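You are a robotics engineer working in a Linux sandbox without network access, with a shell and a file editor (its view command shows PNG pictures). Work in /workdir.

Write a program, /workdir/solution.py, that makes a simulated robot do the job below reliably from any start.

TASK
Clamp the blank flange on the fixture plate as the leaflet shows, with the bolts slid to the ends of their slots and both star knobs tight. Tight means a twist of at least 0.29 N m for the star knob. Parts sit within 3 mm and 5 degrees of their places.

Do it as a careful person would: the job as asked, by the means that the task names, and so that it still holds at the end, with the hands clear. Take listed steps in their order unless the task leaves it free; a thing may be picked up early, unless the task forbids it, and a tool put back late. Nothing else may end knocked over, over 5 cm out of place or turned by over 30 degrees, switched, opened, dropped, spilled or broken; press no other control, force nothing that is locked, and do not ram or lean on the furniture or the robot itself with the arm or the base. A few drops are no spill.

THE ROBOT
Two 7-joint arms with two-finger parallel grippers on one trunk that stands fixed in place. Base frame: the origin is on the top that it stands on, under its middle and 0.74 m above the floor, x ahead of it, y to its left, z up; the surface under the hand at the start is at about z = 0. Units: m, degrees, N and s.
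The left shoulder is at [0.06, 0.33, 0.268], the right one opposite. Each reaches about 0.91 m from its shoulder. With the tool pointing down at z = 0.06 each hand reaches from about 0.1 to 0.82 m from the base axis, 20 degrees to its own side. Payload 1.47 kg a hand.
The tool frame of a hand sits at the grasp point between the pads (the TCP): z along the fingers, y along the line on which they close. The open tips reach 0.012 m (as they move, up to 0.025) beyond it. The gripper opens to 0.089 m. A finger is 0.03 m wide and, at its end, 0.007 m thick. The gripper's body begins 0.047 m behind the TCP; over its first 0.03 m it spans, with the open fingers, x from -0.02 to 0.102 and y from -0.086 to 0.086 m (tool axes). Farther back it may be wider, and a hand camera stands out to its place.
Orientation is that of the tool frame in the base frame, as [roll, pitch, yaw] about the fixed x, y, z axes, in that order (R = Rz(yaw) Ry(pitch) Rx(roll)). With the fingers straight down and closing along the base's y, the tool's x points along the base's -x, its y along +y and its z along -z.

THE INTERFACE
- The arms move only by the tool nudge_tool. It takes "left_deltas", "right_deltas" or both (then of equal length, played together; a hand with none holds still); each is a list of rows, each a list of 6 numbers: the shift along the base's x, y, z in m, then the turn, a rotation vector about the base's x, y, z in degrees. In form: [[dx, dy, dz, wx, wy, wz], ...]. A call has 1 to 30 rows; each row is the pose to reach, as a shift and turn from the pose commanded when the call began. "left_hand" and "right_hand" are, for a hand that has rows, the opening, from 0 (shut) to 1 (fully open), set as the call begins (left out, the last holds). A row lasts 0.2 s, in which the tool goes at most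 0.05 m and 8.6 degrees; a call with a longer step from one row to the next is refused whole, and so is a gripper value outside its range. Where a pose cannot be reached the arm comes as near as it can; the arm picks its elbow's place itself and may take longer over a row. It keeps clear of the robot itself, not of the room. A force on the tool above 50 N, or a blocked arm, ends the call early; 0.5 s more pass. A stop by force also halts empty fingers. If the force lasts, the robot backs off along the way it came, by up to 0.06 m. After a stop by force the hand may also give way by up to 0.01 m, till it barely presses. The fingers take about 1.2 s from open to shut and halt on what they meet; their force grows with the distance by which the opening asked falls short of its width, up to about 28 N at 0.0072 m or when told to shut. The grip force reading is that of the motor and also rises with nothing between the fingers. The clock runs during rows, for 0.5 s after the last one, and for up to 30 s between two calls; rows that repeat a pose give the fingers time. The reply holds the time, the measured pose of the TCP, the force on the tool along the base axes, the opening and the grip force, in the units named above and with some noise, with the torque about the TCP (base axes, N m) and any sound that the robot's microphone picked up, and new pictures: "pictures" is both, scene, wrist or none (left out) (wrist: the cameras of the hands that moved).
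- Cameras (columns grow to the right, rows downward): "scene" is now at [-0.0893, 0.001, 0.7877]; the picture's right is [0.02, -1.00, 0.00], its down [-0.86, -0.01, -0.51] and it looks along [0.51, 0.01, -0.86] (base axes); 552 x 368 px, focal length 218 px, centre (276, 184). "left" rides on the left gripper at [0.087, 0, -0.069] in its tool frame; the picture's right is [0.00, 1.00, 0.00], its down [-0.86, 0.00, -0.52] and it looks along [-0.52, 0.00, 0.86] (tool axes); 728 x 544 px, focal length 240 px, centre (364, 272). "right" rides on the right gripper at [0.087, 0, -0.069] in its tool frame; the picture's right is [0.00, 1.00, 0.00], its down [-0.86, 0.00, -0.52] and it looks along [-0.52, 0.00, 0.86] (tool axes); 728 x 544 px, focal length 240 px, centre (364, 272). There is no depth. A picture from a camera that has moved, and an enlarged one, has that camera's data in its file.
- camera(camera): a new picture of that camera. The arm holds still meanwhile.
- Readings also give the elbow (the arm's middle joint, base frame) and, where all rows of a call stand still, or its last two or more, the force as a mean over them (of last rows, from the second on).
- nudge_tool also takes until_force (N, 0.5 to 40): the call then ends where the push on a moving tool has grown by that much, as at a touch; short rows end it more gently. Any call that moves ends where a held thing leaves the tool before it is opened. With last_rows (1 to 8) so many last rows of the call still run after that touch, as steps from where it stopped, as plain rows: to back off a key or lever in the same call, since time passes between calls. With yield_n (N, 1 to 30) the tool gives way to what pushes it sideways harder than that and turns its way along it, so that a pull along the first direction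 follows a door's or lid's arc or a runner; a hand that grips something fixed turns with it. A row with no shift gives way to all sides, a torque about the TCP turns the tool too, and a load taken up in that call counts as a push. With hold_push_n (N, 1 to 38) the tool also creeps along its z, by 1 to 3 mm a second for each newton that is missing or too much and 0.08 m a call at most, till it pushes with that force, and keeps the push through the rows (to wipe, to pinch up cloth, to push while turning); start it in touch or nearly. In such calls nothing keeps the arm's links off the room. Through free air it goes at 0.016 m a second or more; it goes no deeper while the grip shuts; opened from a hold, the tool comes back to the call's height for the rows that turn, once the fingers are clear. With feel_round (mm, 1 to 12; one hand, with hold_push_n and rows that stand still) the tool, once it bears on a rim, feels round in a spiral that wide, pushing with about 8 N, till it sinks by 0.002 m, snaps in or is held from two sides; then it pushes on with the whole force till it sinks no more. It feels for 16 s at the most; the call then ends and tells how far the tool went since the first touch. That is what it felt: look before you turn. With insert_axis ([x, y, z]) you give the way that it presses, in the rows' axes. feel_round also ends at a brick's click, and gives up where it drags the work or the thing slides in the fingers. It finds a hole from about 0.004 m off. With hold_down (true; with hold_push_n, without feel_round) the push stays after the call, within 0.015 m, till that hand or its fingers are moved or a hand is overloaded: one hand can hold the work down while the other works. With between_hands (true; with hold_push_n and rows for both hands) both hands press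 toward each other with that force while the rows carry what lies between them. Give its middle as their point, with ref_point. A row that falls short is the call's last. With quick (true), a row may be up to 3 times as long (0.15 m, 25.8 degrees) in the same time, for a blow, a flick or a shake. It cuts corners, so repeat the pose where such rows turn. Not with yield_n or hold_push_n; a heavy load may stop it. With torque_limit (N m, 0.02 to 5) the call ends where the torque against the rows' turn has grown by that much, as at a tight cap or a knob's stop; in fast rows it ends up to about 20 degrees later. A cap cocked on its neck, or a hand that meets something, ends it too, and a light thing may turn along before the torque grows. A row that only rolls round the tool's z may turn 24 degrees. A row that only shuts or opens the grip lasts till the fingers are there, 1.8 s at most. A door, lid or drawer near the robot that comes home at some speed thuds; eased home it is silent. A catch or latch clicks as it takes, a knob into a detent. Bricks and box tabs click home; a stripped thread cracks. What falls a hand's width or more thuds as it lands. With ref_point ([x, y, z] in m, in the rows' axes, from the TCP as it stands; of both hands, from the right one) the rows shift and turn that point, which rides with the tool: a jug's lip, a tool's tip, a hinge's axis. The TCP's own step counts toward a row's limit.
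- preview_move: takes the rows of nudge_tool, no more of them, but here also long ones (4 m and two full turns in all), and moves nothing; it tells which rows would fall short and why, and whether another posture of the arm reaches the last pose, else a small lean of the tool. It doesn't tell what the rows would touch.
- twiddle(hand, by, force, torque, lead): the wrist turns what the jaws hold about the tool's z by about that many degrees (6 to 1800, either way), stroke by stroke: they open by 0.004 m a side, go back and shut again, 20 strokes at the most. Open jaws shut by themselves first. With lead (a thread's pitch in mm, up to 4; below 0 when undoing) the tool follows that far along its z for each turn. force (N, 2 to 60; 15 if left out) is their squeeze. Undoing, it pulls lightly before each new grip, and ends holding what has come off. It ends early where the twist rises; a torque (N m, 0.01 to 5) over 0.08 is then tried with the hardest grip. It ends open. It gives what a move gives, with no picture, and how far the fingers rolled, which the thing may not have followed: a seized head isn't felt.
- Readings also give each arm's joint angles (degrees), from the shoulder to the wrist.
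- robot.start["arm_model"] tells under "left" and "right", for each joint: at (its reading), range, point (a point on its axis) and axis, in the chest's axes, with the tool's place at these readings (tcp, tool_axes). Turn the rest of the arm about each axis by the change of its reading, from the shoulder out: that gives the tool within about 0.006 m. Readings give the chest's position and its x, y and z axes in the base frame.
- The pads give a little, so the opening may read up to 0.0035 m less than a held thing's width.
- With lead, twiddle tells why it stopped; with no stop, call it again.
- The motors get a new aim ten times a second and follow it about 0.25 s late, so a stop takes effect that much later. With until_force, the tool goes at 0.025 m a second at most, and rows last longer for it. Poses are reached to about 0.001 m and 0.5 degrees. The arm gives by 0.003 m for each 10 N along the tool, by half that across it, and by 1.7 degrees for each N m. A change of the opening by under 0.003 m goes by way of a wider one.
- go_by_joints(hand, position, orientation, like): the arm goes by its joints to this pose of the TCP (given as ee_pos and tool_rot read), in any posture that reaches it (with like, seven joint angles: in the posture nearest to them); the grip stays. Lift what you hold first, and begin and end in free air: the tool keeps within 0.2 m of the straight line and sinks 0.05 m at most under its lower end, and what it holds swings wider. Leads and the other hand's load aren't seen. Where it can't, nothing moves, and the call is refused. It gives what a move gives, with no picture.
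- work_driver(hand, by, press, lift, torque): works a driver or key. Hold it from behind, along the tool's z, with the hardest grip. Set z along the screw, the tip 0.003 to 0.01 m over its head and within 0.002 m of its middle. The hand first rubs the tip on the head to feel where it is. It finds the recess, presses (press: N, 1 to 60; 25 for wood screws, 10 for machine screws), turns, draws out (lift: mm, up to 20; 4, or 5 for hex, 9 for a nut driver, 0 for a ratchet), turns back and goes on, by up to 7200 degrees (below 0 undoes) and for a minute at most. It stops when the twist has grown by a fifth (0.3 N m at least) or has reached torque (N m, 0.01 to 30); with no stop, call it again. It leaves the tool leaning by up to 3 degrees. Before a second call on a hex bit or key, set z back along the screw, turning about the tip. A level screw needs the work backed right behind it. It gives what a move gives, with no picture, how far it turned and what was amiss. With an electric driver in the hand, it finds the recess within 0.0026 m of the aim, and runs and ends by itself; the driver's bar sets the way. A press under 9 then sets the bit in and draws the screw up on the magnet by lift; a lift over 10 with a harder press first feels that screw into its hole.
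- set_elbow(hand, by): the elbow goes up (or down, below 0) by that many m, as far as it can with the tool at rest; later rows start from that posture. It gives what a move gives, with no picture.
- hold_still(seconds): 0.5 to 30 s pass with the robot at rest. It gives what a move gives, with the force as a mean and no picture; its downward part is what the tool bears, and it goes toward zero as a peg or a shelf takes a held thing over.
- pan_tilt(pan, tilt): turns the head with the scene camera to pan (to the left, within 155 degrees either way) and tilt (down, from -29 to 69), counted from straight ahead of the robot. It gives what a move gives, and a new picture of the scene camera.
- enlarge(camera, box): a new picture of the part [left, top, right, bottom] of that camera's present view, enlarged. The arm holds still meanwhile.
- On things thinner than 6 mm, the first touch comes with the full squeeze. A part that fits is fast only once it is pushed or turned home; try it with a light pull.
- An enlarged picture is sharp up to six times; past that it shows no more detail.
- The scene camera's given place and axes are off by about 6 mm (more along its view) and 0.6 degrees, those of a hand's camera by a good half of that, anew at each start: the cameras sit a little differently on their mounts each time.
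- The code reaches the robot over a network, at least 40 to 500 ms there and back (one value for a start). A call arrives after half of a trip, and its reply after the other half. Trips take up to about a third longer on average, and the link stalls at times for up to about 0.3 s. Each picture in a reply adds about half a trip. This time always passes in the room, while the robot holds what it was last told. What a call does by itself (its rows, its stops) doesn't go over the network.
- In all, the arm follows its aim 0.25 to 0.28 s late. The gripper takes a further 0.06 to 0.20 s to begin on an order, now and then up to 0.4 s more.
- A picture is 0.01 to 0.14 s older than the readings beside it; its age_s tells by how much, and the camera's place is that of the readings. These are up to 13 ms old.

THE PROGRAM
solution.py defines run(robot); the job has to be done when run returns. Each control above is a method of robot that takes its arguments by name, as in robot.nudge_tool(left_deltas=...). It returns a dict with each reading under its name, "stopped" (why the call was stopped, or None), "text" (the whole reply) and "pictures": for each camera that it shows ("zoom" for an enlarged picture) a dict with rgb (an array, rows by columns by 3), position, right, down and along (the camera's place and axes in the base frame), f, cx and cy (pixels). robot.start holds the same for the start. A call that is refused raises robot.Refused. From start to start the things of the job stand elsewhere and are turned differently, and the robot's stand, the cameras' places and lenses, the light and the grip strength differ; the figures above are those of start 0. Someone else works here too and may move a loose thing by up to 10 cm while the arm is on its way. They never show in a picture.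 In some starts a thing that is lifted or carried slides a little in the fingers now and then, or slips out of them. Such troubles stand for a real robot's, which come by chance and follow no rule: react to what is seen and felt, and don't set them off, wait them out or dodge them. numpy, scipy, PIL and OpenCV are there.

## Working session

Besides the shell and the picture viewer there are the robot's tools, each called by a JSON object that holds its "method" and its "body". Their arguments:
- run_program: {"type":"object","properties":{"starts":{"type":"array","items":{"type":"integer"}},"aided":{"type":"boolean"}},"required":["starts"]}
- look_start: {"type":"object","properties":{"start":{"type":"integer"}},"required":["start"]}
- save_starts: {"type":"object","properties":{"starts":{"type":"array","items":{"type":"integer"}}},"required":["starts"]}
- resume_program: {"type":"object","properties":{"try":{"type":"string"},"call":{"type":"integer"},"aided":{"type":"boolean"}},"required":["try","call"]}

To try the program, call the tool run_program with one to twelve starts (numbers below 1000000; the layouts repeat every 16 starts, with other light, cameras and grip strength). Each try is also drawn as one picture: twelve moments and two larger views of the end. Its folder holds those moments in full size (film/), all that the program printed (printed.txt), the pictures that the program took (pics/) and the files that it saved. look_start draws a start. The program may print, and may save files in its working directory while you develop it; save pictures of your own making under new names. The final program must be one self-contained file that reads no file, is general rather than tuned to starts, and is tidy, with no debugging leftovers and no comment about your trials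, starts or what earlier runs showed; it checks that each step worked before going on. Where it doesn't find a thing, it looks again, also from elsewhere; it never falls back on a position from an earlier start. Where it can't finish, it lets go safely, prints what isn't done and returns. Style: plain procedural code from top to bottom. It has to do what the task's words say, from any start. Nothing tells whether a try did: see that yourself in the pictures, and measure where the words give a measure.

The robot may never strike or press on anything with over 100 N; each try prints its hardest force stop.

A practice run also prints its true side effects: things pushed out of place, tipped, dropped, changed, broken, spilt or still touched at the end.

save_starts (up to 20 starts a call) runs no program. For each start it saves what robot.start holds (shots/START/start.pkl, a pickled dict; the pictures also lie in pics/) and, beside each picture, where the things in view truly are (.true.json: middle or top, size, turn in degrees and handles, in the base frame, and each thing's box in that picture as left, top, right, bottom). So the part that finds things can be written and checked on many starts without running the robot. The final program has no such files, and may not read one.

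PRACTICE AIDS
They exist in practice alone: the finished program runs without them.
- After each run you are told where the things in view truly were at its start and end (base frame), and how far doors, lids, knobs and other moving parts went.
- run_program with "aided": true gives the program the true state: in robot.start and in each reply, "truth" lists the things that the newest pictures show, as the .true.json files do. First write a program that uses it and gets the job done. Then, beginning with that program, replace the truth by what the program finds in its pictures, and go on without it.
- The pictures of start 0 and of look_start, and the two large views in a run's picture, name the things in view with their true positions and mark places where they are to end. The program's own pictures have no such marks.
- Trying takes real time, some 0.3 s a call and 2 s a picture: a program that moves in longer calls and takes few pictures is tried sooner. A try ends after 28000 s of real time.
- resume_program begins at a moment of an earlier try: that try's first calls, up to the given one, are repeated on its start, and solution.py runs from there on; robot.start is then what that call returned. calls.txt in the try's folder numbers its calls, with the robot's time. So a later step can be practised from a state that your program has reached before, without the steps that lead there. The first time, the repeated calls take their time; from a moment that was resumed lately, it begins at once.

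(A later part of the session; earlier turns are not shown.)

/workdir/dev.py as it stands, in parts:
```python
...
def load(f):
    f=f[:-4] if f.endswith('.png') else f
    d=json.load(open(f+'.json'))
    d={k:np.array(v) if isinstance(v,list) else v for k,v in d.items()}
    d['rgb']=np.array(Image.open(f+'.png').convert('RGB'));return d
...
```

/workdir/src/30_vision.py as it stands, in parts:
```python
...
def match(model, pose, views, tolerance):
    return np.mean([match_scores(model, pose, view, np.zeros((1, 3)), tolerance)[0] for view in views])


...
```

```bash
cd /workdir && ls runs/043_start7017/film; ls runs/043_start7017/pics | grep png | head -45 | tr '\n' ' '; cat runs/043_start7017/pics/093_zoom.json; python3 - <<'E'
from PIL import Image
import glob,json
F=sorted(glob.glob('runs/043_start7017/film/*'))[:6]
M=Image.new('RGB',(1920,800))
for i,f in enumerate(F): M.paste(Image.open(f).convert('RGB').crop((120,90,440,290)).resize((640,400),Image.LANCZOS),(i%3*640,i//3*400))
M.save('pics/f7017.png')
for f in sorted(glob.glob('runs/043_start7017/pics/*.json'))[:42]:
    j=json.load(open(f));print(f[-14:],{k:j[k] for k in j if k in('position','along','time')})
E
```

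```text
00_0s.png
01_33s.png
02_70s.png
03_109s.png
04_157s.png
05_233s.png
06_322s.png
07_447s.png
08_620s.png
09_726s.png
10_851s.png
11_966s.png
000_left.png 000_right.png 000_scene.png 008_scene.png 012_left.png 014_left.png 017_left.png 019_left.png 022_left.png 024_left.png 026_left.png 029_left.png 031_left.png 033_left.png 040_right.png 043_right.png 045_right.png 048_right.png 050_right.png 053_right.png 055_right.png 057_right.png 060_right.png 062_right.png 067_zoom.png 074_zoom.png 081_zoom.png 093_zoom.png 103_zoom.png 110_zoom.png 114_zoom.png 133_zoom.png 139_zoom.png 146_zoom.png 151_zoom.png 159_zoom.png 164_zoom.png 169_zoom.png 171_zoom.png 173_zoom.png 176_zoom.png 179_zoom.png 183_zoom.png 191_zoom.png 213_zoom.png {"position": [0.369, 0.2363, 0.2067], "right": [0.9663, -0.2574, -0.0012], "down": [-0.2215, -0.8335, 0.5062], "along": [-0.1313, -0.4889, -0.8624], "f": 685.7, "cx": 396.7, "cy": 305.1, "age_s": 0.042}/000_left.json {'position': [0.3343, 0.3302, 0.3364], 'along': [0.5173, 0.0016, -0.8558]}
000_right.json {'position': [0.4455, -0.0969, 0.3341], 'along': [0.5176, 0.0011, -0.8557]}
000_scene.json {'position': [-0.0952, 0.0092, 0.7827], 'along': [0.4461, 0.0634, -0.8927]}
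008_scene.json {'position': [-0.0857, 0.0002, 0.7915], 'along': [0.5585, 0.001, -0.8295]}
/012_left.json {'position': [0.2407, 0.0629, 0.1735], 'along': [0.516, 0.0568, -0.8548]}
/014_left.json {'position': [0.328, -0.0151, 0.1732], 'along': [-0.009, 0.5202, -0.8539]}
/017_left.json {'position': [0.414, 0.0726, 0.1737], 'along': [-0.5184, -0.0079, -0.8551]}
/019_left.json {'position': [0.3333, 0.1582, 0.1737], 'along': [-0.0376, -0.514, -0.857]}
/022_left.json {'position': [0.2031, -0.0621, 0.3941], 'along': [-0.0624, 0.1861, -0.9806]}
/024_left.json {'position': [0.4389, 0.1543, 0.3944], 'along': [-0.1737, 0.0843, -0.9812]}
/026_left.json {'position': [0.4529, 0.4739, 0.3941], 'along': [-0.1835, -0.0657, -0.9808]}
/029_left.json {'position': [0.3223, 0.5147, 0.2655], 'along': [-0.3623, -0.2528, -0.8972]}
/031_left.json {'position': [0.3611, 0.2212, 0.2662], 'along': [-0.4118, 0.154, -0.8981]}
/033_left.json {'position': [0.1429, 0.0214, 0.2666], 'along': [-0.1116, 0.4256, -0.898]}
040_right.json {'position': [0.3525, -0.0128, 0.1745], 'along': [-0.1481, 0.4956, -0.8558]}
043_right.json {'position': [0.4112, 0.0876, 0.1737], 'along': [-0.5057, -0.1039, -0.8565]}
045_right.json {'position': [0.31, 0.1559, 0.1738], 'along': [0.0999, -0.5055, -0.857]}
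048_right.json {'position': [0.2406, 0.0613, 0.1739], 'along': [0.5146, 0.0575, -0.8556]}
050_right.json {'position': [0.2028, 0.0631, 0.3945], 'along': [-0.0667, -0.1845, -0.9806]}
053_right.json {'position': [0.4388, -0.154, 0.3945], 'along': [-0.1731, -0.0803, -0.9816]}
055_right.json {'position': [0.4526, -0.4736, 0.3945], 'along': [-0.1822, 0.0691, -0.9808]}
057_right.json {'position': [0.3233, -0.5145, 0.266], 'along': [-0.3626, 0.2564, -0.8959]}
060_right.json {'position': [0.361, -0.2206, 0.2658], 'along': [-0.413, -0.1491, -0.8985]}
062_right.json {'position': [0.1425, -0.0203, 0.2661], 'along': [-0.1119, -0.4273, -0.8971]}
/067_zoom.json {'position': [0.4075, -0.4405, 0.2042], 'along': [-0.4801, 0.1863, -0.8572]}
/074_zoom.json {'position': [0.4079, -0.4418, 0.1699], 'along': [-0.4827, 0.1869, -0.8556]}
/081_zoom.json {'position': [0.2957, 0.24, 0.1861], 'along': [-0.1335, -0.4952, -0.8584]}
/093_zoom.json {'position': [0.369, 0.2363, 0.2067], 'along': [-0.1313, -0.4889, -0.8624]}
/103_zoom.json {'position': [0.2348, 0.0273, 0.2034], 'along': [-0.3443, 0.3869, -0.8554]}
/110_zoom.json {'position': [0.2343, 0.0274, 0.1674], 'along': [-0.3379, 0.3881, -0.8575]}
/114_zoom.json {'position': [0.2952, -0.0999, 0.1861], 'along': [-0.1334, 0.496, -0.8581]}
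/133_zoom.json {'position': [0.3661, -0.099, 0.2069], 'along': [-0.1329, 0.4962, -0.858]}
/139_zoom.json {'position': [0.2453, -0.0536, 0.1709], 'along': [-0.2572, 0.4485, -0.856]}
/146_zoom.json {'position': [0.2435, -0.0532, 0.1358], 'along': [-0.2469, 0.4523, -0.857]}
/151_zoom.json {'position': [0.3837, 0.1239, 0.1522], 'along': [-0.2591, 0.4483, -0.8555]}
/159_zoom.json {'position': [0.3786, 0.1236, 0.1798], 'along': [-0.2434, 0.4527, -0.8578]}
/164_zoom.json {'position': [0.4494, 0.3121, 0.1706], 'along': [-0.5185, 0.0007, -0.8551]}
/169_zoom.json {'position': [0.4016, 0.2343, 0.2493], 'along': [-0.2291, 0.4625, -0.8565]}
/171_zoom.json {'position': [0.4109, 0.3837, 0.2483], 'along': [-0.2862, -0.4278, -0.8573]}
/173_zoom.json {'position': [0.4496, 0.3058, 0.249], 'along': [-0.515, 0.0342, -0.8565]}
/176_zoom.json {'position': [0.4373, 0.2818, 0.2089], 'along': [-0.2907, 0.4258, -0.8569]}
/179_zoom.json {'position': [0.4267, 0.4306, 0.2083], 'along': [-0.2253, -0.4633, -0.857]}
```

View /workdir/pics/f7017.png

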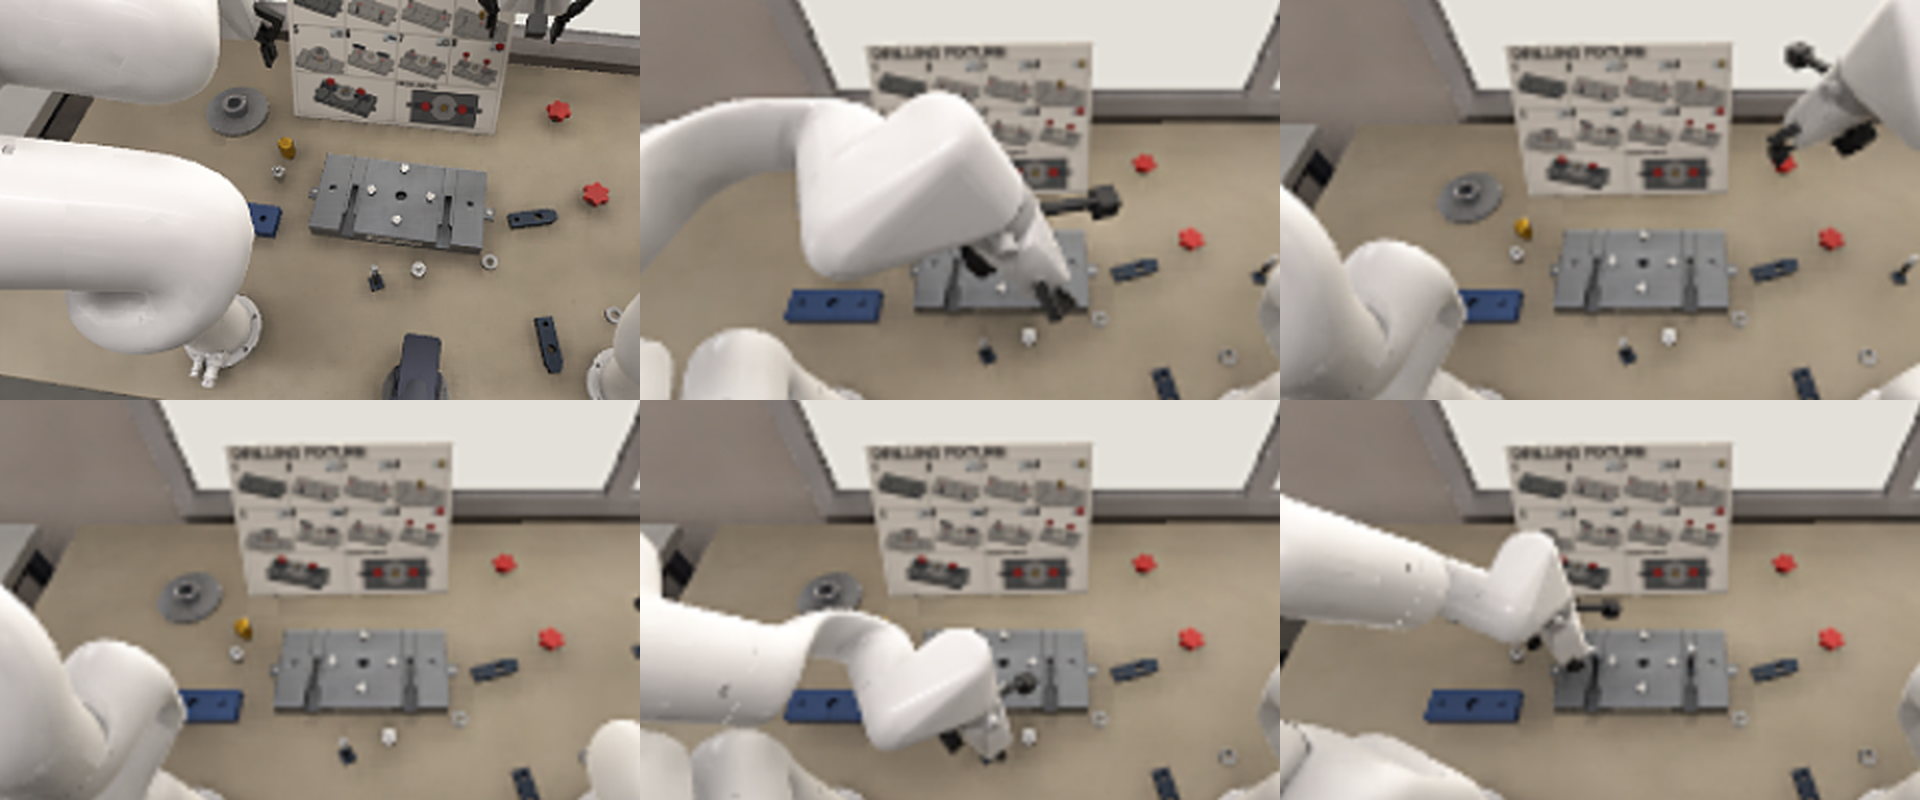

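```bash
cd /workdir && cat > t74.py <<'E'
import glob,re,collections
S=collections.defaultdict(list)
for f in sorted(glob.glob('runs/0[2-4]*/debug.txt')):
    T=open(f).read()
    if '===== bolt' not in T: continue
    T=T[T.index('===== bolt'):].split('===== post')[0]
    for seg in T.split('plan_step ')[1:]:
        m=re.match(r'\w+ cost ([\d.]+) relay (\w+).*pitch (-?\d+)',seg)
        l=re.search(r'lower (True|False)',seg)
        if not m or m[2]!='None' or not l: continue
        S[int(m[3])].append(str(seg[:l.start()].count('push_to'))+('' if l[1]=='True' else 'X'))
for k in sorted(S): print(k,len(S[k]),sorted(collections.Counter(S[k]).items(),key=lambda a:int(a[0].strip('X'))))
E
python3 t74.py
```

```text
0 98 [('1', 87), ('2', 8), ('3', 2), ('6', 1)]
10 14 [('1', 14)]
20 18 [('1', 12), ('2', 3), ('4', 1), ('7', 1), ('18X', 1)]
30 12 [('1', 7), ('2', 2), ('5', 1), ('18X', 2)]
45 4 [('1', 3), ('2', 1)]
60 1 [('2', 1)]
```

```bash
cd /workdir && md5sum solution.py runs/042_start7008/solution.py runs/043_start7023/solution.py; grep -n "^ *#" solution.py | cut -c1-150; grep -n "print(\|^import\|^from" solution.py | cut -c1-150; grep -niE "trial|truth|debug|start [0-9]|todo|sleep" solution.py; for s in 7018 7020; do echo $s; awk '{print $4}' runs/043_start$s/calls.txt | uniq -c | awk '{printf "%s%s ", $1, substr($2,1,1)}' | cut -c1-1200; echo; done
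```

```text
1080fc1bc98d6548d8954b77635249a5  solution.py
1080fc1bc98d6548d8954b77635249a5  runs/042_start7008/solution.py
1080fc1bc98d6548d8954b77635249a5  runs/043_start7023/solution.py
16:# ---------------------------------------------------------------- poses (4 x 4 matrices)
65:# ---------------------------------------------------------------- shapes (given in mm, kept in m)
209:# What stands loose on the table, large things first, and the turn after which each looks the same.
213:# The turns that take a part from upright into the other ways in which it can lie.
251:# ---------------------------------------------------------------- pictures
459:# ---------------------------------------------------------------- recognising
461:# The match that counts as a score of 1, upright and fallen, where that is not 0.65: shiny round
462:# parts show few of their edges, and a washer on its rim is easily taken for any straight line.
628:# ---------------------------------------------------------------- the arms
685:# ---------------------------------------------------------------- moving
974:# ---------------------------------------------------------------- looking
1166:# ---------------------------------------------------------------- choosing a grip
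1168:# In mm and degrees: the width between the pads, the height of the pinch on the part, how far the
1169:# finger tips reach past the pinch, and the step between the tool's yaws on the part.
1173:# Further grips for a fallen part, each with a turn about its pinch and a cost: a bolt lower on its shank or by its
1174:# head, a strap across its thickness, a knob across the tips of two lobes; and, for what lies along a wall, by both ends.
1293:# ---------------------------------------------------------------- handling one part
1538:# ---------------------------------------------------------------- the steps of the leaflet
1540:# In the leaflet's order and in mm: a seat's distance to either side of the plate's middle, its
1541:# height, and how far the part is lowered after it first meets anything.
1552:# How far from its seat a part may be (mm along the plate's axes, and degrees) when it has entered
1553:# it, as a bolt anywhere in its slot or a knob anywhere on its thread; and when it is home.
1816:        # The second strap may have settled the flange under the first, so the first knob is tried once more.
2:import functools
3:import itertools
5:import cv2
6:import numpy as np
7:from scipy import ndimage
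8:from scipy.spatial import ConvexHull
9:from scipy.spatial.transform import Rotation
1788:            print(f'{trouble}; trying again')
1801:            print(f'while standing clear: {trouble}')
1819:        print('The flange is clamped and both knobs are tight.')
1821:        print(f'Stopped: {reason}.')
1823:        print('Not done:', ', '.join(undone))
7018
2n 3g 1p 3g 1c 1g 1c 1g 1c 1g 1c 1g 1c 1g 1c 1g 1c 1g 1c 1g 1c 1g 1c 4g 1c 1g 1c 1g 1c 1g 1c 1g 1c 1g 1c 1g 1c 1g 1c 1g 1c 1g 1c 1n 2g 1e 1g 1e 1n 1g 1p 1e 5n 1e 3g 1e 9n 1e 1n 2g 1p 1e 5n 1e 3g 1e 19n 1g 1e 9n 1e 1g 1n 2g 1p 1e 5n 1e 3g 1e 5n 1e 1n 1g 1p 1e 5n 1e 3g 1e 6n 1e 1g 1n 2g 1p 1e 5n 1e 3g 1e 6n 1e 1g 1n 1g 1p 1e 5n 1e 3g 1e 5n 1e 1n 3g 1p 1e 7n 1g 1n 1g 1e 1g 1e 1g 1e 1n 1g 1e 1g 1e 1n 1g 1p 1e 6n 1e 4g 1e 7n 1e 1n 4g 1p 1e 6n 1e 2g 1e 8n 1e 1n 2g 1p 1e 6n 1e 3g 1e 5n 1e 1n 2g 1p 1e 6n 1e 2g 1e 5n 1e 1n 1g 1p 1e 5n 1e 3g 1e 65n 1e 1n 1g 1p 1e 5n 1g 1n 1g 1e 1g 1e 1g 1e 1n 1g 1e 1g 1e 1n 1g 1p 1e 5n 1e 2g 1e 88n 1e 1n 1g 1p 1e 12n 1e 3g 

7020
2n 3g 1p 2g 1c 1g 1c 1g 1c 1g 1c 1g 1c 1g 1c 1g 1c 1g 1c 1g 1c 1g 1c 5g 1c 1g 1c 1g 1c 1g 1c 1g 1c 1g 1c 1g 1c 1g 1c 1g 1c 1g 1c 1n 1g 1p 1e 5n 1e 3g 1e 9n 1e 1n 1g 1p 1e 5n 1e 3g 1e 9n 1e 1n 4g 1p 1e 5n 1e 3g 1e 6n 1e 1n 1g 1p 1e 5n 1e 3g 1e 5n 1e 1g 1n 2g 1p 1e 5n 1e 3g 1e 6n 1e 1g 1n 2g 1p 1e 5n 1e 3g 1e 6n 1e 1n 3g 1p 1e 6n 1e 3g 1e 7n 1e 1n 2g 1p 1e 6n 1e 1n 2g 1e 7n 1e 1n 3g 1p 1e 6n 1e 3g 1e 5n 1e 1n 3g 1p 1e 6n 1e 2g 1e 5n 1e 1n 2g 1p 1e 5n 1e 2g 1e 67n 1e 1n 1g 1p 1e 5n 1g 1n 1g 1e 1g 1e 1g 1e 1n 1g 1e 1g 1e 1n 1g 1p 1e 5n 1e 2g 1e 66n 1e 1n 1g 1p 1e 12n 1e 4g 
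```

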